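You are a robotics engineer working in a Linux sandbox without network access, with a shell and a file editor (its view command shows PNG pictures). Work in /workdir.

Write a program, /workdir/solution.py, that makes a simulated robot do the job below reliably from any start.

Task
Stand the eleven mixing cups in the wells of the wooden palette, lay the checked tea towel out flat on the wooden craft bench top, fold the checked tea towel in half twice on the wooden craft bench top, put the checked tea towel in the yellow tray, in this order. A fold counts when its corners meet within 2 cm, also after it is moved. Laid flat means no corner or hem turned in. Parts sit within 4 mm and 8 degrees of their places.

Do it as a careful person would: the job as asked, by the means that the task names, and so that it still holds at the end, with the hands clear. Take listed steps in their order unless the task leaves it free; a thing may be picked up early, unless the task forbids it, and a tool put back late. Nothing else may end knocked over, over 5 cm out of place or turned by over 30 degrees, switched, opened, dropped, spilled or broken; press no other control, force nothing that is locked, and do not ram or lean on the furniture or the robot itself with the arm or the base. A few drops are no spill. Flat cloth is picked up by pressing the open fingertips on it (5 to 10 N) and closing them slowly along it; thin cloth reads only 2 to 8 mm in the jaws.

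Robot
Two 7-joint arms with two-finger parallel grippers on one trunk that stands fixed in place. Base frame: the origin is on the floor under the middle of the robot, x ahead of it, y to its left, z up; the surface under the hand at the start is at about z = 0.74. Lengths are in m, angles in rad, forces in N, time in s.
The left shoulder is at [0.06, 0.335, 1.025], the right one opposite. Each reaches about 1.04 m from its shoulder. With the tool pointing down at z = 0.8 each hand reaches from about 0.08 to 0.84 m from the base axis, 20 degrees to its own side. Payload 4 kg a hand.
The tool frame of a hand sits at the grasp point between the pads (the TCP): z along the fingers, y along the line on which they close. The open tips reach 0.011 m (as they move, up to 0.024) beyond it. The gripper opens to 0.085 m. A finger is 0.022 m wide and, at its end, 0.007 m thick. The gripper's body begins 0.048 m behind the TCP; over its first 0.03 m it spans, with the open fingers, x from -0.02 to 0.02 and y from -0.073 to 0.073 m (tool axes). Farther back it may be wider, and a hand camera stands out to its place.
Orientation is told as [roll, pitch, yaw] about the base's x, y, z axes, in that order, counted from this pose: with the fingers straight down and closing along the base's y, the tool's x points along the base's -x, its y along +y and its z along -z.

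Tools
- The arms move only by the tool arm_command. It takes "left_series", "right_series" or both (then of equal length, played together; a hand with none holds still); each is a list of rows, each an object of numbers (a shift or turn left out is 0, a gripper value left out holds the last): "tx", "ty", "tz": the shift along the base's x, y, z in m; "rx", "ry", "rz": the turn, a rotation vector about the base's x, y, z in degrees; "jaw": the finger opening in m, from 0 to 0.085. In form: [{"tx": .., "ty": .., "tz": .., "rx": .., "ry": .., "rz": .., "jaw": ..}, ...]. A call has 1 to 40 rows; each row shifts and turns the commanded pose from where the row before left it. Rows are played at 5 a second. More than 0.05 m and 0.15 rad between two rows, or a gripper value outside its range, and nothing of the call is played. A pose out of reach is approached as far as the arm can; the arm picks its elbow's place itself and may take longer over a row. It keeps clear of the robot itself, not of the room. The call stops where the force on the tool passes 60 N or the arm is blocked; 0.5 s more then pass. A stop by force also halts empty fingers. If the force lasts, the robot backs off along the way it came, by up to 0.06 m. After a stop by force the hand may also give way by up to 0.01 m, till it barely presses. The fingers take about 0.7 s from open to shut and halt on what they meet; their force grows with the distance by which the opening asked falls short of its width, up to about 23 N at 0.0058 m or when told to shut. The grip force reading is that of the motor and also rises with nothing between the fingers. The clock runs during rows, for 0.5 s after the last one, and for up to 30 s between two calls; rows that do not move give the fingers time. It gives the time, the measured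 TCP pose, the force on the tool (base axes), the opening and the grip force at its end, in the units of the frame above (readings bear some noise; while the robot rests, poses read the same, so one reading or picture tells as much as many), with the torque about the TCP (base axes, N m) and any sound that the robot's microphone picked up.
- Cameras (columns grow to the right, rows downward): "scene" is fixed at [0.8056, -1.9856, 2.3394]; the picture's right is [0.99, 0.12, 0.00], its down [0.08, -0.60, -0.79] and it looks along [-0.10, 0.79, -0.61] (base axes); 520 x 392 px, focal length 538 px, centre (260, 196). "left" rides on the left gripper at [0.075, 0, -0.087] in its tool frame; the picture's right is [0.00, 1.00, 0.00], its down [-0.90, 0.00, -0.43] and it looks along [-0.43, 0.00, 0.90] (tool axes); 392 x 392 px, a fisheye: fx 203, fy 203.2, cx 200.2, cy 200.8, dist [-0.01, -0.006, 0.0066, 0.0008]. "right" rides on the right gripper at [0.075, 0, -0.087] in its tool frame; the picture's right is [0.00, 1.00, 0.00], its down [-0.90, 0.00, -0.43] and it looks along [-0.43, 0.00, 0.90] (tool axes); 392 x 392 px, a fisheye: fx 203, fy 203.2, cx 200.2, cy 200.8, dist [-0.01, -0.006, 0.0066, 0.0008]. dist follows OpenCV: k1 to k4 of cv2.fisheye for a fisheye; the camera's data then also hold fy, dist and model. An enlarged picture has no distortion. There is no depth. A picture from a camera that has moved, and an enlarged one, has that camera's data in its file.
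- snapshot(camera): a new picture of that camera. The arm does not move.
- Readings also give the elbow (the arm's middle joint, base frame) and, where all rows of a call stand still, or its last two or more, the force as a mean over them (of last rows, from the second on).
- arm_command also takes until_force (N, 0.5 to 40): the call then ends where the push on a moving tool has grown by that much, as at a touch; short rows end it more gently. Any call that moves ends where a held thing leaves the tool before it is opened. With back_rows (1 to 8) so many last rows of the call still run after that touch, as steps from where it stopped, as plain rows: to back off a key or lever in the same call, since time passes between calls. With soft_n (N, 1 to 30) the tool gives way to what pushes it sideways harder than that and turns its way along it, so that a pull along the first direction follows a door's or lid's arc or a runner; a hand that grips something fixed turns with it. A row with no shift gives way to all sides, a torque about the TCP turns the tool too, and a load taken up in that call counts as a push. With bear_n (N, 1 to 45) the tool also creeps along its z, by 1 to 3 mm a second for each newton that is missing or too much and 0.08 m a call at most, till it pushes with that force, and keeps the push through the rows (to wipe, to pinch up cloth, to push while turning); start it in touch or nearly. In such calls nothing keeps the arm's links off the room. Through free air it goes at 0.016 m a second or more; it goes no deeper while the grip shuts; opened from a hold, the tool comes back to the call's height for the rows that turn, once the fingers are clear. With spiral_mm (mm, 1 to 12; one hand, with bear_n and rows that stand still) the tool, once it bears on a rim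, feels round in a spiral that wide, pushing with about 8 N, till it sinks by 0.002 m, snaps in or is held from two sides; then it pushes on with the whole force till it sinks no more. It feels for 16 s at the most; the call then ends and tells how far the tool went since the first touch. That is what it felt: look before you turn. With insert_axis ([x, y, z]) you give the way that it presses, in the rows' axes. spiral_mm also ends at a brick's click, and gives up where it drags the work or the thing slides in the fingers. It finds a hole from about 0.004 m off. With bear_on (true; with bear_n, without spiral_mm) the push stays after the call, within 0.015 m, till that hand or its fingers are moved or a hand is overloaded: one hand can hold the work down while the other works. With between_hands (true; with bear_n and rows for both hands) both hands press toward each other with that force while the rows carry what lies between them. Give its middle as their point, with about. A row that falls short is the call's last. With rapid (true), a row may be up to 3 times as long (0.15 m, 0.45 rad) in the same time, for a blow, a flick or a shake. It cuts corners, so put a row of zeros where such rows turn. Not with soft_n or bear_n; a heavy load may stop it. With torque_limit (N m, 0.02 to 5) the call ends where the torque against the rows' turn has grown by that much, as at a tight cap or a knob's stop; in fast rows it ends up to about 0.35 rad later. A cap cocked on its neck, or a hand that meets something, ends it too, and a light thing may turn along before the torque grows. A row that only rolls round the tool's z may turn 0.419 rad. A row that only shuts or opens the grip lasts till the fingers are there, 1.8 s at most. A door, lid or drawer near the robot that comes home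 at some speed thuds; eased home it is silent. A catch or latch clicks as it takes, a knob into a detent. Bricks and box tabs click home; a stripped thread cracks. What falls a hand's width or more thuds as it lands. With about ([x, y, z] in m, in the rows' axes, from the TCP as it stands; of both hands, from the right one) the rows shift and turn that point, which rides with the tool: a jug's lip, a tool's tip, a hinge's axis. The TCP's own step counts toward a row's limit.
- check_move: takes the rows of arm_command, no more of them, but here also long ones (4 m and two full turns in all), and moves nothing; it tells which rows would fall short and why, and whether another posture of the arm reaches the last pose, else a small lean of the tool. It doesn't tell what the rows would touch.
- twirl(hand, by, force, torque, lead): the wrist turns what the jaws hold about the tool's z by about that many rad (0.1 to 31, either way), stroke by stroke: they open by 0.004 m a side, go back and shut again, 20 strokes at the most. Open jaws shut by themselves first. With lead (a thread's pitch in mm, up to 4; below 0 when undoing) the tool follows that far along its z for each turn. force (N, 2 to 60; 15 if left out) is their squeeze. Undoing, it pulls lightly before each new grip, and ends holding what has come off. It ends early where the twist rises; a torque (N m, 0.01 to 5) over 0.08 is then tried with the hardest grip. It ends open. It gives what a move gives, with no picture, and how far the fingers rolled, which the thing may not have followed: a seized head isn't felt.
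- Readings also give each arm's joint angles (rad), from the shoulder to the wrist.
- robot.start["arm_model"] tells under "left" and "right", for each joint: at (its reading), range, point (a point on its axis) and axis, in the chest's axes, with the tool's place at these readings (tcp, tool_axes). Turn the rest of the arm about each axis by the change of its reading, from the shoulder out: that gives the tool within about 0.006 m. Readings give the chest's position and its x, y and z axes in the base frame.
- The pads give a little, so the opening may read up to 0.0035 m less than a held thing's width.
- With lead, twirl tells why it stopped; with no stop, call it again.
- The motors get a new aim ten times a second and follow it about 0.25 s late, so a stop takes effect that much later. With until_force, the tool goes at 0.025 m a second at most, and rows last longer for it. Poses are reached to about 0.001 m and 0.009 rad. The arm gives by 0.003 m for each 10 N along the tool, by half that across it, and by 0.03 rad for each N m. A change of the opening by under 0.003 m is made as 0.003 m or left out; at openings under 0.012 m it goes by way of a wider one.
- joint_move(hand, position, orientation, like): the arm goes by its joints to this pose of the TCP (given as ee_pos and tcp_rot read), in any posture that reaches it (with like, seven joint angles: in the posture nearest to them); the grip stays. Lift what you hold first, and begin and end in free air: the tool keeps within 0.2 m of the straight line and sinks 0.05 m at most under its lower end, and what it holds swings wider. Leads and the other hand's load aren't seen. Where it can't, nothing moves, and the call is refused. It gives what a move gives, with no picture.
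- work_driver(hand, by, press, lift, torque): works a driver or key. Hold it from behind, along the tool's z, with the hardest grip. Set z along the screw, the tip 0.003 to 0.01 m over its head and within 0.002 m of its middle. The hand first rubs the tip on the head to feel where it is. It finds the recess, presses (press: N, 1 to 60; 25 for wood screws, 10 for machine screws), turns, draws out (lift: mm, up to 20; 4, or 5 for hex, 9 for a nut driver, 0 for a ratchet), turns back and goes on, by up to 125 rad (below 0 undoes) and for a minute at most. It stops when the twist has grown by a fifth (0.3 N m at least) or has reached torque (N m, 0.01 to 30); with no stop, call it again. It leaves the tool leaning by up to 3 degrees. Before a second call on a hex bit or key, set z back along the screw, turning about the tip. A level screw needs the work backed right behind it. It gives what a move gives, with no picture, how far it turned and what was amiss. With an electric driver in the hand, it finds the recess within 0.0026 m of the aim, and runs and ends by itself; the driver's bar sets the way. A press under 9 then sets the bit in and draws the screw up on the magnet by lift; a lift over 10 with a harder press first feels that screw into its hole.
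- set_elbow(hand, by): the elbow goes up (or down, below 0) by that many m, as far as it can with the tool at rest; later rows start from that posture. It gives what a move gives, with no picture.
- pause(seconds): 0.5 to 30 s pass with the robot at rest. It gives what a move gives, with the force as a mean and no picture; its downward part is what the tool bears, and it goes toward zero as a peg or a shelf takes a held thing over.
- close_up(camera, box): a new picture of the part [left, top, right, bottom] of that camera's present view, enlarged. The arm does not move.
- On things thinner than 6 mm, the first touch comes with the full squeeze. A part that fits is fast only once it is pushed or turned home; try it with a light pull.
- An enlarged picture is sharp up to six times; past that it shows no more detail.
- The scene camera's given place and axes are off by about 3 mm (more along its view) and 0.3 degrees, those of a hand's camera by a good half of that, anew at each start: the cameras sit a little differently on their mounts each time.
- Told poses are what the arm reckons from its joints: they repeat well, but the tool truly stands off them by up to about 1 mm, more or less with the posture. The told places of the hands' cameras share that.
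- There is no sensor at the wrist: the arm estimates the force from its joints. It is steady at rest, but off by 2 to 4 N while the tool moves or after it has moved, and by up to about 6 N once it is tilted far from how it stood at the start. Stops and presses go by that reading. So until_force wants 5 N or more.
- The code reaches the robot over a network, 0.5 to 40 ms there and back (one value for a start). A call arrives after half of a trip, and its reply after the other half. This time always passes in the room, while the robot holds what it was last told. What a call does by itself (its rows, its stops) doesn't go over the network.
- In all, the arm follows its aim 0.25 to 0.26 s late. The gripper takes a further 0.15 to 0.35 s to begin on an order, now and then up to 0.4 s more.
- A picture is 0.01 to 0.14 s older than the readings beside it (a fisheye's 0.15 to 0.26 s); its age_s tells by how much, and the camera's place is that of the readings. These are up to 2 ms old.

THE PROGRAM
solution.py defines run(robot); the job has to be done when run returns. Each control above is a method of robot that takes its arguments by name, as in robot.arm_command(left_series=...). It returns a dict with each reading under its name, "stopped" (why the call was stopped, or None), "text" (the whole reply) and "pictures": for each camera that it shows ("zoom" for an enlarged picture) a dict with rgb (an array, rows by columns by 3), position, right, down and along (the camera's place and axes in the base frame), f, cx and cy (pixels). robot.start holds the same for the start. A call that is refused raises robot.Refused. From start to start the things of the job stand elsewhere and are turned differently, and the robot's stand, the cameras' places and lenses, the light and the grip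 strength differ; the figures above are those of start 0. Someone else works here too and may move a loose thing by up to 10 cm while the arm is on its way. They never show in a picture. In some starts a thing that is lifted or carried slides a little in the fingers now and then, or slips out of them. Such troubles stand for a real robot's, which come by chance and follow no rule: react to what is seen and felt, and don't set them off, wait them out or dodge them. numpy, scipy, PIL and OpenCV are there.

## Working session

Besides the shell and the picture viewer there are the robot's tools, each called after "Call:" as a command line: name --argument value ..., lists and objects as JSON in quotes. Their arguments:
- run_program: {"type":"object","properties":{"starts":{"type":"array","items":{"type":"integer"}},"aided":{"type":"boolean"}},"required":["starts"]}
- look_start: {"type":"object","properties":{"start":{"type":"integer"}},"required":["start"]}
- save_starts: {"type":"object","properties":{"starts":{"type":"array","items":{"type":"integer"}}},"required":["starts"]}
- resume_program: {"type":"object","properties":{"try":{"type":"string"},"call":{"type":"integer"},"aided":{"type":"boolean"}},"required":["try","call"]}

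Start 0 reads:
t: 0.0
left_ee_pos: [0.4262, 0.173, 1.0831]
left_tcp_rot: [0.0, 0.0, 0.002]
left_wrist_force: [0.0, 0.0, 0.0]
left_ft_torque: [0.0, 0.0, 0.0]
left_gripper_width: 0.0853
left_gripper_force: 0.1
left_joint angles: [-0.079, 0.265, -0.639, 1.485, 0.159, 1.442, 2.576]
left_elbow: [0.1658, 0.345, 1.4319]
right_ee_pos: [0.474, -0.2664, 1.0145]
right_tcp_rot: [0.002, -0.002, 0.0]
right_wrist_force: [0.0, 0.0, 0.0]
right_ft_torque: [0.0, 0.0, 0.0]
right_gripper_width: 0.0853
right_gripper_force: 0.0
right_joint angles: [-0.651, 0.684, -1.414, 1.587, 0.679, 1.457, 2.334]
right_elbow: [0.2609, -0.4961, 1.355]
chest position: [-0.0001, 0.0, 1.0248]
chest axes: [[1.0, 0.0004, 0.0], [-0.0004, 1.0, 0.0], [0.0, 0.0, 1.0]]
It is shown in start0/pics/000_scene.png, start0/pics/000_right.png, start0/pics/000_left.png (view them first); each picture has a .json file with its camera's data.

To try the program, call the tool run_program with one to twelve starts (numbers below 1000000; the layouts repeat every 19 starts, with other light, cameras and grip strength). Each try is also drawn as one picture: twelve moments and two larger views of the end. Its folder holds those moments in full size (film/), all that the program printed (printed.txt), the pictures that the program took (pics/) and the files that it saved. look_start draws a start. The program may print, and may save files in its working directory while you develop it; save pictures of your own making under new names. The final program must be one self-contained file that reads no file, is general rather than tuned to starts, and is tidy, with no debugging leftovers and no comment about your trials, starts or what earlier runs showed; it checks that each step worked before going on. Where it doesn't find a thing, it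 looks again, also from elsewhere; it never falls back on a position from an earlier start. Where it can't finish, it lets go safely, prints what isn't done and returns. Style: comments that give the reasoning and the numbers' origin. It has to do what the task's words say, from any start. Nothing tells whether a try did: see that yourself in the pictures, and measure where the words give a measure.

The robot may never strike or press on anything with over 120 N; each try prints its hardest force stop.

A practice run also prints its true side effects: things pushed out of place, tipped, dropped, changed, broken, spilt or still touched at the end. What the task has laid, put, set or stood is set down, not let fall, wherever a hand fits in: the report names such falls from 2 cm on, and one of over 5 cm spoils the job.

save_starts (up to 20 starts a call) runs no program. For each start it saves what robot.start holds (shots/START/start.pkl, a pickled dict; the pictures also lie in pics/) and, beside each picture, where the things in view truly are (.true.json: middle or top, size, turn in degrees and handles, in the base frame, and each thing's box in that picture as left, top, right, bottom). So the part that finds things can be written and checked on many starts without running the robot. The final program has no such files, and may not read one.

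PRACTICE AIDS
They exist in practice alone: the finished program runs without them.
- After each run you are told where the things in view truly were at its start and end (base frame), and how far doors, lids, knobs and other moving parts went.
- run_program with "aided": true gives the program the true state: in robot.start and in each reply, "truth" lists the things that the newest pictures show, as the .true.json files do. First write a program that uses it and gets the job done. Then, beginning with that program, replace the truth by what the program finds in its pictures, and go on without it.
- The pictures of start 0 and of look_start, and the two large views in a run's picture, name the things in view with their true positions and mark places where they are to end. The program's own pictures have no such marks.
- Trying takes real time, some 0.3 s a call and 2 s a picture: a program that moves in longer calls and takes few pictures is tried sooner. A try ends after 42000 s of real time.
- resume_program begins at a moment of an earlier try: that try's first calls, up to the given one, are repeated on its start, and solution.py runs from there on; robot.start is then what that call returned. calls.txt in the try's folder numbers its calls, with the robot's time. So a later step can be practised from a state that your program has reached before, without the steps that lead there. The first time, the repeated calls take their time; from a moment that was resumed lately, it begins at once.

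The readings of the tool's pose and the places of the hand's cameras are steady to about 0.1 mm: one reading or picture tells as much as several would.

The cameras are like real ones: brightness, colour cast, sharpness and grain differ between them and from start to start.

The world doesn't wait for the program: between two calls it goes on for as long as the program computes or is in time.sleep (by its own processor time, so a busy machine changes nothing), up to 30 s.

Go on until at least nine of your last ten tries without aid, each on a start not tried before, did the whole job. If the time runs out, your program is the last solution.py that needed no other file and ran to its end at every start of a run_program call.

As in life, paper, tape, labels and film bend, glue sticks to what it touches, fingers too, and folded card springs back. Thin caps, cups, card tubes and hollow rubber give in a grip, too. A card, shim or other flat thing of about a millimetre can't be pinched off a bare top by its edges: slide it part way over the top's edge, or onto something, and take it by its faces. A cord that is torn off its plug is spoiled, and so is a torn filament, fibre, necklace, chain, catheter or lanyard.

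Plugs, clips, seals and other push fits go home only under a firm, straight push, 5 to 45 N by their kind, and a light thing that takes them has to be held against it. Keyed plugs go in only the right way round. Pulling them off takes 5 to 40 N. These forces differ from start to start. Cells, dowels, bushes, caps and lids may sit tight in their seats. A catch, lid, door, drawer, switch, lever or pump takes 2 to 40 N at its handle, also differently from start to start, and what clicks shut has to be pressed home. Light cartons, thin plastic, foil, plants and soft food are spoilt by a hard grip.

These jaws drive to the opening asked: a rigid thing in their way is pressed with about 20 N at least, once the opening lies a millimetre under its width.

```bash
cd /workdir && ls -laR . | head -50 && cat start0/pics/*.json && nproc && free -g && python3 -V && pip list 2>/dev/null
```

```text
.:
total 16
drwxr-xr-x  4 agent agent 4096 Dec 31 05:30 .
drwxr-xr-x 22 root  root  4096 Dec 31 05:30 ..
drwxr-xr-x  2 agent agent 4096 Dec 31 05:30 pics
drwxr-xr-x  3 agent agent 4096 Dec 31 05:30 start0

./pics:
total 8
drwxr-xr-x 2 agent agent 4096 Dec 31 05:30 .
drwxr-xr-x 4 agent agent 4096 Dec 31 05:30 ..

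./start0:
total 12
drwxr-xr-x 3 agent agent 4096 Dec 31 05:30 .
drwxr-xr-x 4 agent agent 4096 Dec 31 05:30 ..
drwxr-xr-x 2 agent agent 4096 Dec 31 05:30 pics

./start0/pics:
total 836
drwxr-xr-x 2 agent agent   4096 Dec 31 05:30 .
drwxr-xr-x 3 agent agent   4096 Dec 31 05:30 ..
-rw-r--r-- 1 agent agent    270 Jan  1  1970 000_left.json
-rw-r--r-- 1 agent agent 259276 Jan  1  1970 000_left.png
-rw-r--r-- 1 agent agent    269 Jan  1  1970 000_right.json
-rw-r--r-- 1 agent agent 230498 Jan  1  1970 000_right.png
-rw-r--r-- 1 agent agent    198 Jan  1  1970 000_scene.json
-rw-r--r-- 1 agent agent 339800 Jan  1  1970 000_scene.png
{"position": [0.3511, 0.172, 1.1701], "right": [-0.0004, 1.0, -0.0009], "down": [0.9025, 0.0008, 0.4306], "along": [0.4306, -0.0007, -0.9025], "f": 203.0, "cx": 200.2, "cy": 200.8, "fy": 203.2, "dist": [-0.01, -0.006, 0.0066, 0.0008], "model": "fisheye", "age_s": 0.199}{"position": [0.3993, -0.2664, 1.1019], "right": [0.001, 1.0, 0.0006], "down": [0.9021, -0.0011, 0.4316], "along": [0.4316, 0.0001, -0.9021], "f": 203.0, "cx": 200.2, "cy": 200.8, "fy": 203.2, "dist": [-0.01, -0.006, 0.0066, 0.0008], "model": "fisheye", "age_s": 0.214}{"position": [0.8056, -1.9856, 2.3394], "right": [0.9922, 0.1246, 0.0], "down": [0.0758, -0.6037, -0.7936], "along": [-0.0989, 0.7874, -0.6084], "f": 538.5, "cx": 260.0, "cy": 196.0, "age_s": 0.094}2
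               total        used        free      shared  buff/cache   available
Mem:               3           0           3           0           0           3
Swap:              0           0           0
Python 3.13.15
```

View /workdir/start0/pics/000_scene.png

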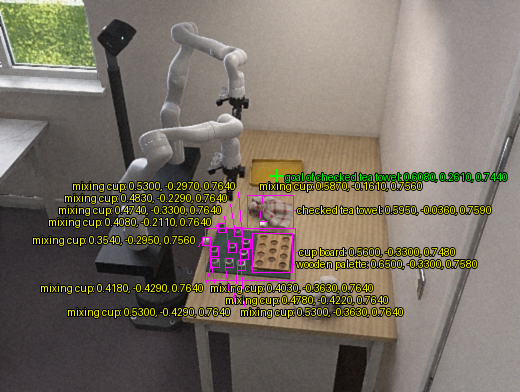

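View /workdir/start0/pics/000_right.png

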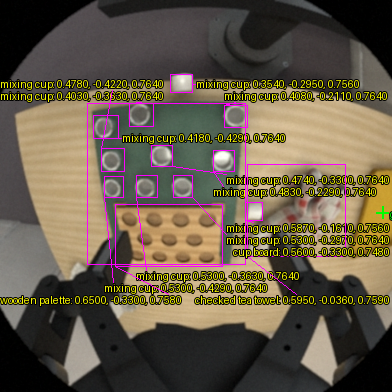

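View /workdir/start0/pics/000_left.png

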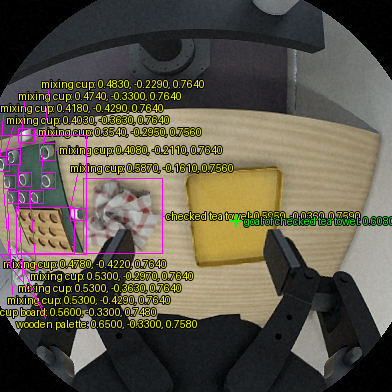

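Call:
save_starts --starts '[0,1,2,3,4,5,6,7,8,9,10,11,12,13,14,15,16,17,18]'

```text
shots/0: start.pkl, pics/000_scene.true.json, pics/000_right.true.json, pics/000_left.true.json
shots/1: start.pkl, pics/000_scene.true.json, pics/000_right.true.json, pics/000_left.true.json
shots/2: start.pkl, pics/000_scene.true.json, pics/000_right.true.json, pics/000_left.true.json
shots/3: start.pkl, pics/000_scene.true.json, pics/000_right.true.json, pics/000_left.true.json
shots/4: start.pkl, pics/000_scene.true.json, pics/000_right.true.json, pics/000_left.true.json
shots/5: start.pkl, pics/000_scene.true.json, pics/000_right.true.json, pics/000_left.true.json
shots/6: start.pkl, pics/000_scene.true.json, pics/000_right.true.json, pics/000_left.true.json
shots/7: start.pkl, pics/000_scene.true.json, pics/000_right.true.json, pics/000_left.true.json
shots/8: start.pkl, pics/000_scene.true.json, pics/000_right.true.json, pics/000_left.true.json
shots/9: start.pkl, pics/000_scene.true.json, pics/000_right.true.json, pics/000_left.true.json
shots/10: start.pkl, pics/000_scene.true.json, pics/000_right.true.json, pics/000_left.true.json
shots/11: start.pkl, pics/000_scene.true.json, pics/000_right.true.json, pics/000_left.true.json
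shots/12: start.pkl, pics/000_scene.true.json, pics/000_right.true.json, pics/000_left.true.json
shots/13: start.pkl, pics/000_scene.true.json, pics/000_right.true.json, pics/000_left.true.json
shots/14: start.pkl, pics/000_scene.true.json, pics/000_right.true.json, pics/000_left.true.json
shots/15: start.pkl, pics/000_scene.true.json, pics/000_right.true.json, pics/000_left.true.json
shots/16: start.pkl, pics/000_scene.true.json, pics/000_right.true.json, pics/000_left.true.json
shots/17: start.pkl, pics/000_scene.true.json, pics/000_right.true.json, pics/000_left.true.json
shots/18: start.pkl, pics/000_scene.true.json, pics/000_right.true.json, pics/000_left.true.json
```

```bash
cd /workdir && mkdir -p dev view && cat > dev/summ.py <<'E'
import json,pickle,sys,numpy as np
for s in range(19):
    th={}
    T=json.load(open(f'shots/{s}/pics/000_scene.true.json'))['things']
    d=pickle.load(open(f'shots/{s}/start.pkl','rb'))
    print('==',s,d['left_ee_pos'],d['right_ee_pos'],d['chest position'],'scene',d['pictures']['scene']['position'],d['pictures']['scene']['f'])
    cups=[t for t in T if 'cup' in t['name'] and 'board' not in t['name']]
    print(' cups',len(cups),cups[0]['size'],[(t['centre'],t['tilt']) for t in cups if t['tilt']>3], set(t['centre'][2] for t in cups if t['tilt']<=3))
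    for t in T:
        if t not in cups:
            print('  ',{k:v for k,v in t.items() if k not in('box','corners')})
E
python3 dev/summ.py
python3 - <<'E'
from PIL import Image
import numpy as np
for cam,w in (('scene',520),('left',392),('right',392)):
  for part in range(2):
    ims=[Image.open(f'/workdir/shots/{s}/pics/000_{cam}.png').convert('RGB') for s in range(part*12,min(19,part*12+12))]
    M=Image.new('RGB',(w*4,392*3))
    for i,im in enumerate(ims): M.paste(im,((i%4)*w,(i//4)*392))
    M.save(f'/workdir/view/m_{cam}{part}.jpg',quality=90)
E
```

```text
== 0 [0.4262, 0.173, 1.0831] [0.474, -0.2664, 1.0145] [-0.0001, 0.0, 1.0248] scene [ 0.8056 -1.9856  2.3394] 538.5
 cups 11 [0.034, 0.032, 0.026] [([0.354, -0.295, 0.756], 89), ([0.587, -0.161, 0.756], 87)] {0.764}
   {'name': 'checked tea towel', 'centre': [0.595, -0.036, 0.759], 'top_z': 0.802, 'own_corners': [[0.561, -0.076, 0.741], [0.527, 0.037, 0.741], [0.594, 0.078, 0.742], [0.683, -0.137, 0.741]], 'lies_open': 0.3}
   {'name': 'wooden craft bench top', 'top': [0.745, -0.005, 0.74], 'size': [1.39, 0.79], 'yaw': -90.0}
   {'name': 'towel tray', 'top': [0.608, 0.261, 0.744], 'size': [0.214, 0.264], 'yaw': -85.0}
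   {'name': 'cup board', 'centre': [0.56, -0.33, 0.748], 'size': [0.27, 0.35, 0.016], 'yaw': -90.0, 'tilt': 0, 'foot_top_z': [0.74, 0.756]}
   {'name': 'wooden palette', 'centre': [0.65, -0.33, 0.758], 'size': [0.21, 0.148, 0.014], 'yaw': -90.0, 'tilt': 0, 'foot_top_z': [0.751, 0.765]}
== 1 [0.4568, 0.053, 0.9992] [0.464, -0.2831, 1.098] [-0.0, -0.0001, 1.0248] scene [ 0.8719 -2.0635  2.3058] 538.5
 cups 11 [0.034, 0.032, 0.026] [([0.608, -0.579, 0.758], 30), ([0.355, -0.315, 0.756], 89)] {0.764}
   {'name': 'checked tea towel', 'centre': [0.646, -0.134, 0.757], 'top_z': 0.791, 'own_corners': [[0.622, -0.179, 0.741], [0.564, -0.06, 0.741], [0.603, -0.065, 0.759], [0.772, -0.184, 0.741]], 'lies_open': 0.29}
   {'name': 'wooden craft bench top', 'top': [0.745, -0.105, 0.74], 'size': [1.39, 0.79], 'yaw': -90.0}
   {'name': 'towel tray', 'top': [0.544, 0.139, 0.744], 'size': [0.214, 0.264], 'yaw': -90.0}
   {'name': 'yellow tray', 'centre': [0.544, 0.139, 0.752], 'size': [0.22, 0.27, 0.024], 'yaw': -90.0, 'tilt': 0, 'foot_top_z': [0.74, 0.764]}
   {'name': 'cup board', 'centre': [0.56, -0.43, 0.748], 'size': [0.27, 0.35, 0.016], 'yaw': -90.0, 'tilt': 0, 'foot_top_z': [0.74, 0.756]}
== 2 [0.3749, 0.0314, 1.0581] [0.46, -0.4054, 1.0215] [-0.0, -0.0, 1.0248] scene [0.8606 0.1553 2.2255] 454.7
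 cups 11 [0.034, 0.032, 0.026] [] {0.764}
   {'name': 'checked tea towel', 'centre': [0.599, -0.192, 0.761], 'top_z': 0.81, 'own_corners': [[0.572, -0.221, 0.741], [0.534, -0.13, 0.776], [0.591, -0.073, 0.741], [0.679, -0.294, 0.741]], 'lies_open': 0.28}
   {'name': 'wooden craft bench top', 'top': [0.695, -0.155, 0.74], 'size': [1.39, 0.79], 'yaw': -90.0}
   {'name': 'towel tray', 'top': [0.519, 0.185, 0.744], 'size': [0.214, 0.264], 'yaw': -82.0}
   {'name': 'cup board', 'centre': [0.51, -0.48, 0.748], 'size': [0.27, 0.35, 0.016], 'yaw': -90.0, 'tilt': 0, 'foot_top_z': [0.74, 0.756]}
   {'name': 'wooden palette', 'centre': [0.6, -0.48, 0.758], 'size': [0.21, 0.148, 0.014], 'yaw': -90.0, 'tilt': 0, 'foot_top_z': [0.751, 0.765]}
== 3 [0.4518, 0.0861, 1.086] [0.4679, -0.2764, 1.0605] [0.0, 0.0, 1.0248] scene [1.0198 0.0326 2.2601] 538.5
 cups 11 [0.034, 0.032, 0.026] [([0.558, -0.28, 0.758], 28)] {0.764}
   {'name': 'checked tea towel', 'centre': [0.65, -0.147, 0.76], 'top_z': 0.804, 'own_corners': [[0.618, -0.178, 0.741], [0.562, -0.067, 0.756], [0.619, -0.065, 0.742], [0.757, -0.226, 0.741]], 'lies_open': 0.31}
   {'name': 'wooden craft bench top', 'top': [0.745, -0.105, 0.74], 'size': [1.39, 0.79], 'yaw': -90.0}
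   {'name': 'towel tray', 'top': [0.588, 0.241, 0.744], 'size': [0.214, 0.264], 'yaw': -85.0}
   {'name': 'cup board', 'centre': [0.56, -0.43, 0.748], 'size': [0.27, 0.35, 0.016], 'yaw': -90.0, 'tilt': 0, 'foot_top_z': [0.74, 0.756]}
   {'name': 'wooden palette', 'centre': [0.65, -0.43, 0.758], 'size': [0.21, 0.148, 0.014], 'yaw': -90.0, 'tilt': 0, 'foot_top_z': [0.751, 0.765]}
== 4 [0.4363, 0.1463, 1.0638] [0.4562, -0.2958, 1.029] [-0.0, 0.0001, 1.0247] scene [0.9656 0.1452 2.2712] 449.0
 cups 11 [0.034, 0.032, 0.026] [([0.355, -0.293, 0.756], 89)] {0.764}
   {'name': 'checked tea towel', 'centre': [0.58, -0.103, 0.755], 'top_z': 0.795, 'own_corners': [[0.546, -0.114, 0.741], [0.549, 0.009, 0.742], [0.574, -0.009, 0.766], [0.675, -0.221, 0.741]], 'lies_open': 0.31}
   {'name': 'wooden craft bench top', 'top': [0.745, -0.055, 0.74], 'size': [1.39, 0.79], 'yaw': -90.0}
   {'name': 'towel tray', 'top': [0.562, 0.213, 0.744], 'size': [0.214, 0.264], 'yaw': -103.0}
   {'name': 'cup board', 'centre': [0.56, -0.38, 0.748], 'size': [0.27, 0.35, 0.016], 'yaw': -90.0, 'tilt': 0, 'foot_top_z': [0.74, 0.756]}
   {'name': 'wooden palette', 'centre': [0.65, -0.38, 0.758], 'size': [0.21, 0.148, 0.014], 'yaw': -90.0, 'tilt': 0, 'foot_top_z': [0.751, 0.765]}
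== 5 [0.4439, 0.1181, 1.0354] [0.4596, -0.2905, 1.0412] [0.0001, -0.0, 1.0248] scene [-1.6943 -1.9467  2.1973] 538.5
 cups 11 [0.034, 0.032, 0.026] [] {0.764}
   {'name': 'checked tea towel', 'centre': [0.54, -0.084, 0.758], 'top_z': 0.8, 'own_corners': [[0.523, -0.113, 0.741], [0.479, 0.004, 0.741], [0.54, 0.028, 0.741], [0.642, -0.193, 0.741]], 'lies_open': 0.28}
   {'name': 'wooden craft bench top', 'top': [0.695, -0.105, 0.74], 'size': [1.39, 0.79], 'yaw': -90.0}
   {'name': 'towel tray', 'top': [0.502, 0.22, 0.744], 'size': [0.214, 0.264], 'yaw': -77.0}
   {'name': 'yellow tray', 'centre': [0.502, 0.22, 0.752], 'size': [0.22, 0.27, 0.024], 'yaw': -77.0, 'tilt': 0, 'foot_top_z': [0.74, 0.764]}
   {'name': 'cup board', 'centre': [0.51, -0.43, 0.748], 'size': [0.27, 0.35, 0.016], 'yaw': -90.0, 'tilt': 0, 'foot_top_z': [0.74, 0.756]}
== 6 [0.4961, 0.2194, 1.0176] [0.4322, -0.1569, 1.0581] [-0.0001, 0.0001, 1.0247] scene [0.8593 0.3648 2.2292] 452.0
 cups 11 [0.034, 0.032, 0.026] [([0.37, -0.241, 0.758], 28), ([0.459, -0.493, 0.756], 87)] {0.764}
   {'name': 'checked tea towel', 'centre': [0.577, -0.058, 0.756], 'top_z': 0.797, 'own_corners': [[0.531, -0.104, 0.741], [0.517, 0.024, 0.741], [0.614, 0.052, 0.741], [0.62, -0.138, 0.741]], 'lies_open': 0.29}
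   {'name': 'wooden craft bench top', 'top': [0.745, -0.005, 0.74], 'size': [1.39, 0.79], 'yaw': -90.0}
   {'name': 'towel tray', 'top': [0.552, 0.279, 0.744], 'size': [0.214, 0.264], 'yaw': -86.0}
   {'name': 'yellow tray', 'centre': [0.552, 0.279, 0.752], 'size': [0.22, 0.27, 0.024], 'yaw': -86.0, 'tilt': 0, 'foot_top_z': [0.74, 0.764]}
   {'name': 'cup board', 'centre': [0.56, -0.33, 0.748], 'size': [0.27, 0.35, 0.016], 'yaw': -90.0, 'tilt': 0, 'foot_top_z': [0.74, 0.756]}
== 7 [0.5385, 0.0738, 1.0227] [0.5437, -0.3402, 1.0069] [-0.0001, 0.0001, 1.0246] scene [0.6152 0.4745 2.1747] 446.5
 cups 11 [0.034, 0.032, 0.026] [([0.345, -0.265, 0.756], 86), ([0.306, -0.384, 0.756], 89), ([0.302, -0.48, 0.756], 86), ([0.473, -0.281, 0.758], 31)] {0.764}
   {'name': 'checked tea towel', 'centre': [0.537, -0.111, 0.758], 'top_z': 0.795, 'own_corners': [[0.526, -0.122, 0.741], [0.477, -0.033, 0.741], [0.52, -0.011, 0.749], [0.627, -0.194, 0.741]], 'lies_open': 0.3}
   {'name': 'wooden craft bench top', 'top': [0.695, -0.105, 0.74], 'size': [1.39, 0.79], 'yaw': -90.0}
   {'name': 'towel tray', 'top': [0.548, 0.223, 0.744], 'size': [0.214, 0.264], 'yaw': -116.0}
   {'name': 'wooden palette', 'centre': [0.6, -0.43, 0.758], 'size': [0.21, 0.148, 0.014], 'yaw': -90.0, 'tilt': 0, 'foot_top_z': [0.751, 0.765]}
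   {'name': 'cup board', 'centre': [0.51, -0.43, 0.748], 'size': [0.27, 0.35, 0.016], 'yaw': -90.0, 'tilt': 0, 'foot_top_z': [0.74, 0.756]}
== 8 [0.451, 0.0898, 1.0741] [0.5073, -0.3959, 1.054] [-0.0, -0.0002, 1.0247] scene [-2.1881 -1.3769  1.8681] 538.5
 cups 11 [0.034, 0.032, 0.026] [] {0.764}
   {'name': 'checked tea towel', 'centre': [0.652, -0.197, 0.759], 'top_z': 0.802, 'own_corners': [[0.615, -0.238, 0.741], [0.587, -0.115, 0.741], [0.631, -0.101, 0.741], [0.739, -0.264, 0.741]], 'lies_open': 0.32}
   {'name': 'towel tray', 'top': [0.614, 0.079, 0.744], 'size': [0.214, 0.264], 'yaw': -119.0}
   {'name': 'cup board', 'centre': [0.56, -0.48, 0.748], 'size': [0.27, 0.35, 0.016], 'yaw': -90.0, 'tilt': 0, 'foot_top_z': [0.74, 0.756]}
   {'name': 'wooden palette', 'centre': [0.65, -0.48, 0.758], 'size': [0.21, 0.148, 0.014], 'yaw': -90.0, 'tilt': 0, 'foot_top_z': [0.751, 0.765]}
   {'name': 'yellow tray', 'centre': [0.614, 0.079, 0.752], 'size': [0.22, 0.27, 0.024], 'yaw': -119.0, 'tilt': 0, 'foot_top_z': [0.74, 0.764]}
== 9 [0.3741, 0.0326, 1.013] [0.4154, -0.3508, 1.0834] [-0.0002, 0.0, 1.0248] scene [-2.5562 -1.3808  1.1371] 538.5
 cups 11 [0.034, 0.032, 0.026] [([0.255, -0.47, 0.756], 88)] {0.764}
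   {'name': 'checked tea towel', 'centre': [0.537, -0.16, 0.757], 'top_z': 0.794, 'own_corners': [[0.498, -0.223, 0.741], [0.468, -0.08, 0.741], [0.525, -0.077, 0.741], [0.665, -0.236, 0.741]], 'lies_open': 0.32}
   {'name': 'wooden craft bench top', 'top': [0.645, -0.105, 0.74], 'size': [1.39, 0.79], 'yaw': -90.0}
   {'name': 'towel tray', 'top': [0.43, 0.187, 0.744], 'size': [0.214, 0.264], 'yaw': -87.0}
   {'name': 'yellow tray', 'centre': [0.43, 0.187, 0.752], 'size': [0.22, 0.27, 0.024], 'yaw': -87.0, 'tilt': 0, 'foot_top_z': [0.74, 0.764]}
   {'name': 'cup board', 'centre': [0.46, -0.43, 0.748], 'size': [0.27, 0.35, 0.016], 'yaw': -90.0, 'tilt': 0, 'foot_top_z': [0.74, 0.756]}
== 10 [0.4585, 0.0372, 0.9973] [0.5544, -0.4411, 1.0038] [0.0001, 0.0001, 1.0248] scene [-2.1962 -1.3277  1.847 ] 538.5
 cups 11 [0.034, 0.032, 0.026] [([0.478, -0.315, 0.756], 87)] {0.764}
   {'name': 'checked tea towel', 'centre': [0.652, -0.183, 0.757], 'top_z': 0.798, 'own_corners': [[0.614, -0.223, 0.741], [0.572, -0.1, 0.753], [0.622, -0.093, 0.741], [0.783, -0.215, 0.741]], 'lies_open': 0.32}
   {'name': 'wooden craft bench top', 'top': [0.745, -0.155, 0.74], 'size': [1.39, 0.79], 'yaw': -90.0}
   {'name': 'towel tray', 'top': [0.548, 0.173, 0.744], 'size': [0.214, 0.264], 'yaw': -84.0}
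   {'name': 'cup board', 'centre': [0.56, -0.48, 0.748], 'size': [0.27, 0.35, 0.016], 'yaw': -90.0, 'tilt': 0, 'foot_top_z': [0.74, 0.756]}
   {'name': 'wooden palette', 'centre': [0.65, -0.48, 0.758], 'size': [0.21, 0.148, 0.014], 'yaw': -90.0, 'tilt': 0, 'foot_top_z': [0.751, 0.765]}
== 11 [0.5422, 0.0198, 1.0866] [0.4781, -0.4755, 1.0695] [-0.0001, 0.0, 1.0246] scene [-2.1816 -2.2279  1.1529] 538.5
 cups 11 [0.034, 0.032, 0.026] [([0.304, -0.443, 0.756], 89)] {0.764}
   {'name': 'checked tea towel', 'centre': [0.561, -0.141, 0.757], 'top_z': 0.799, 'own_corners': [[0.527, -0.194, 0.745], [0.498, -0.046, 0.741], [0.529, -0.031, 0.758], [0.681, -0.23, 0.741]], 'lies_open': 0.31}
   {'name': 'wooden craft bench top', 'top': [0.695, -0.155, 0.74], 'size': [1.39, 0.79], 'yaw': -90.0}
   {'name': 'towel tray', 'top': [0.507, 0.115, 0.744], 'size': [0.214, 0.264], 'yaw': -62.0}
   {'name': 'cup board', 'centre': [0.51, -0.48, 0.748], 'size': [0.27, 0.35, 0.016], 'yaw': -90.0, 'tilt': 0, 'foot_top_z': [0.74, 0.756]}
   {'name': 'wooden palette', 'centre': [0.6, -0.48, 0.758], 'size': [0.21, 0.148, 0.014], 'yaw': -90.0, 'tilt': 0, 'foot_top_z': [0.751, 0.765]}
== 12 [0.4483, 0.1019, 1.0597] [0.4497, -0.3047, 1.0608] [0.0001, -0.0, 1.0247] scene [0.9758 0.2429 2.1384] 429.9
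 cups 11 [0.034, 0.032, 0.026] [([0.32, -0.409, 0.758], 28), ([0.523, -0.212, 0.756], 88)] {0.764}
   {'name': 'checked tea towel', 'centre': [0.582, -0.093, 0.757], 'top_z': 0.795, 'own_corners': [[0.558, -0.13, 0.741], [0.527, 0.016, 0.747], [0.579, 0.001, 0.753], [0.689, -0.182, 0.741]], 'lies_open': 0.28}
   {'name': 'wooden craft bench top', 'top': [0.695, -0.055, 0.74], 'size': [1.39, 0.79], 'yaw': -90.0}
   {'name': 'towel tray', 'top': [0.529, 0.286, 0.744], 'size': [0.214, 0.264], 'yaw': -61.0}
   {'name': 'cup board', 'centre': [0.51, -0.38, 0.748], 'size': [0.27, 0.35, 0.016], 'yaw': -90.0, 'tilt': 0, 'foot_top_z': [0.74, 0.756]}
   {'name': 'wooden palette', 'centre': [0.6, -0.38, 0.758], 'size': [0.21, 0.148, 0.014], 'yaw': -90.0, 'tilt': 0, 'foot_top_z': [0.751, 0.765]}
== 13 [0.5421, 0.0447, 1.0759] [0.485, -0.3199, 0.994] [0.0001, 0.0, 1.0248] scene [-2.1109 -1.745   1.9987] 538.5
 cups 11 [0.034, 0.032, 0.026] [([0.432, -0.261, 0.756], 89)] {0.764}
   {'name': 'checked tea towel', 'centre': [0.49, -0.088, 0.756], 'top_z': 0.788, 'own_corners': [[0.463, -0.129, 0.741], [0.426, -0.006, 0.741], [0.456, 0.018, 0.75], [0.61, -0.179, 0.741]], 'lies_open': 0.3}
   {'name': 'wooden craft bench top', 'top': [0.595, -0.105, 0.74], 'size': [1.39, 0.79], 'yaw': -90.0}
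   {'name': 'towel tray', 'top': [0.453, 0.175, 0.744], 'size': [0.214, 0.264], 'yaw': -99.0}
   {'name': 'wooden palette', 'centre': [0.5, -0.43, 0.758], 'size': [0.21, 0.148, 0.014], 'yaw': -90.0, 'tilt': 0, 'foot_top_z': [0.751, 0.765]}
   {'name': 'cup board', 'centre': [0.41, -0.43, 0.748], 'size': [0.27, 0.35, 0.016], 'yaw': -90.0, 'tilt': 0, 'foot_top_z': [0.74, 0.756]}
== 14 [0.458, 0.0416, 1.0002] [0.5106, -0.3643, 1.0054] [-0.0, -0.0001, 1.0248] scene [0.8456 0.2774 2.1405] 538.5
 cups 11 [0.034, 0.032, 0.026] [([0.308, -0.263, 0.756], 87)] {0.764}
   {'name': 'checked tea towel', 'centre': [0.496, -0.103, 0.756], 'top_z': 0.786, 'own_corners': [[0.459, -0.142, 0.741], [0.435, -0.01, 0.741], [0.521, -0.013, 0.751], [0.575, -0.209, 0.741]], 'lies_open': 0.27}
   {'name': 'wooden craft bench top', 'top': [0.645, -0.105, 0.74], 'size': [1.39, 0.79], 'yaw': -90.0}
   {'name': 'towel tray', 'top': [0.401, 0.229, 0.744], 'size': [0.214, 0.264], 'yaw': -88.0}
   {'name': 'wooden palette', 'centre': [0.55, -0.43, 0.758], 'size': [0.21, 0.148, 0.014], 'yaw': -90.0, 'tilt': 0, 'foot_top_z': [0.751, 0.765]}
   {'name': 'cup board', 'centre': [0.46, -0.43, 0.748], 'size': [0.27, 0.35, 0.016], 'yaw': -90.0, 'tilt': 0, 'foot_top_z': [0.74, 0.756]}
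== 15 [0.4557, 0.0636, 1.0979] [0.488, -0.4148, 0.9999] [0.0001, 0.0002, 1.0248] scene [-2.2431 -1.3303  1.7782] 538.5
 cups 11 [0.034, 0.032, 0.026] [([0.586, -0.313, 0.756], 88)] {0.764}
   {'name': 'checked tea towel', 'centre': [0.652, -0.144, 0.758], 'top_z': 0.795, 'own_corners': [[0.628, -0.175, 0.741], [0.595, -0.044, 0.741], [0.657, -0.084, 0.742], [0.755, -0.223, 0.741]], 'lies_open': 0.31}
   {'name': 'towel tray', 'top': [0.582, 0.157, 0.744], 'size': [0.214, 0.264], 'yaw': -86.0}
   {'name': 'cup board', 'centre': [0.56, -0.48, 0.748], 'size': [0.27, 0.35, 0.016], 'yaw': -90.0, 'tilt': 0, 'foot_top_z': [0.74, 0.756]}
   {'name': 'wooden palette', 'centre': [0.65, -0.48, 0.758], 'size': [0.21, 0.148, 0.014], 'yaw': -90.0, 'tilt': 0, 'foot_top_z': [0.751, 0.765]}
   {'name': 'yellow tray', 'centre': [0.582, 0.157, 0.752], 'size': [0.22, 0.27, 0.024], 'yaw': -86.0, 'tilt': 0, 'foot_top_z': [0.74, 0.764]}
== 16 [0.456, 0.0602, 1.0087] [0.4785, -0.4052, 1.0169] [-0.0001, -0.0001, 1.0248] scene [-2.0773 -1.3171  2.1871] 538.5
 cups 11 [0.034, 0.032, 0.026] [([0.206, -0.328, 0.756], 87)] {0.764}
   {'name': 'checked tea towel', 'centre': [0.484, -0.094, 0.758], 'top_z': 0.794, 'own_corners': [[0.461, -0.133, 0.741], [0.429, 0.01, 0.741], [0.45, 0.005, 0.747], [0.591, -0.185, 0.741]], 'lies_open': 0.31}
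   {'name': 'wooden craft bench top', 'top': [0.595, -0.105, 0.74], 'size': [1.39, 0.79], 'yaw': -90.0}
   {'name': 'towel tray', 'top': [0.371, 0.213, 0.744], 'size': [0.214, 0.264], 'yaw': -83.0}
   {'name': 'wooden palette', 'centre': [0.5, -0.43, 0.758], 'size': [0.21, 0.148, 0.014], 'yaw': -90.0, 'tilt': 0, 'foot_top_z': [0.751, 0.765]}
   {'name': 'cup board', 'centre': [0.41, -0.43, 0.748], 'size': [0.27, 0.35, 0.016], 'yaw': -90.0, 'tilt': 0, 'foot_top_z': [0.74, 0.756]}
== 17 [0.4406, 0.1321, 1.0964] [0.557, -0.374, 1.0163] [0.0002, 0.0002, 1.0249] scene [ 0.9214 -2.0879  2.1172] 538.5
 cups 11 [0.034, 0.032, 0.026] [([0.305, -0.213, 0.756], 89)] {0.764}
   {'name': 'checked tea towel', 'centre': [0.531, -0.104, 0.755], 'top_z': 0.789, 'own_corners': [[0.502, -0.133, 0.741], [0.483, 0.001, 0.744], [0.55, -0.014, 0.741], [0.609, -0.189, 0.741]], 'lies_open': 0.35}
   {'name': 'wooden craft bench top', 'top': [0.645, -0.055, 0.74], 'size': [1.39, 0.79], 'yaw': -90.0}
   {'name': 'towel tray', 'top': [0.481, 0.239, 0.744], 'size': [0.214, 0.264], 'yaw': -60.0}
   {'name': 'wooden palette', 'centre': [0.55, -0.38, 0.758], 'size': [0.21, 0.148, 0.014], 'yaw': -90.0, 'tilt': 0, 'foot_top_z': [0.751, 0.765]}
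   {'name': 'cup board', 'centre': [0.46, -0.38, 0.748], 'size': [0.27, 0.35, 0.016], 'yaw': -90.0, 'tilt': 0, 'foot_top_z': [0.74, 0.756]}
== 18 [0.5269, 0.1323, 0.9911] [0.4323, -0.3302, 1.0687] [-0.0, -0.0, 1.0248] scene [-2.2159 -2.0616  2.1645] 538.5
 cups 11 [0.034, 0.032, 0.026] [([0.256, -0.49, 0.756], 89)] {0.764}
   {'name': 'checked tea towel', 'centre': [0.485, -0.006, 0.756], 'top_z': 0.785, 'own_corners': [[0.465, -0.048, 0.741], [0.43, 0.086, 0.741], [0.453, 0.09, 0.757], [0.607, -0.096, 0.741]], 'lies_open': 0.28}
   {'name': 'wooden craft bench top', 'top': [0.645, -0.055, 0.74], 'size': [1.39, 0.79], 'yaw': -90.0}
   {'name': 'towel tray', 'top': [0.488, 0.254, 0.744], 'size': [0.214, 0.264], 'yaw': -74.0}
   {'name': 'yellow tray', 'centre': [0.488, 0.254, 0.752], 'size': [0.22, 0.27, 0.024], 'yaw': -74.0, 'tilt': 0, 'foot_top_z': [0.74, 0.764]}
   {'name': 'cup board', 'centre': [0.46, -0.38, 0.748], 'size': [0.27, 0.35, 0.016], 'yaw': -90.0, 'tilt': 0, 'foot_top_z': [0.74, 0.756]}
```

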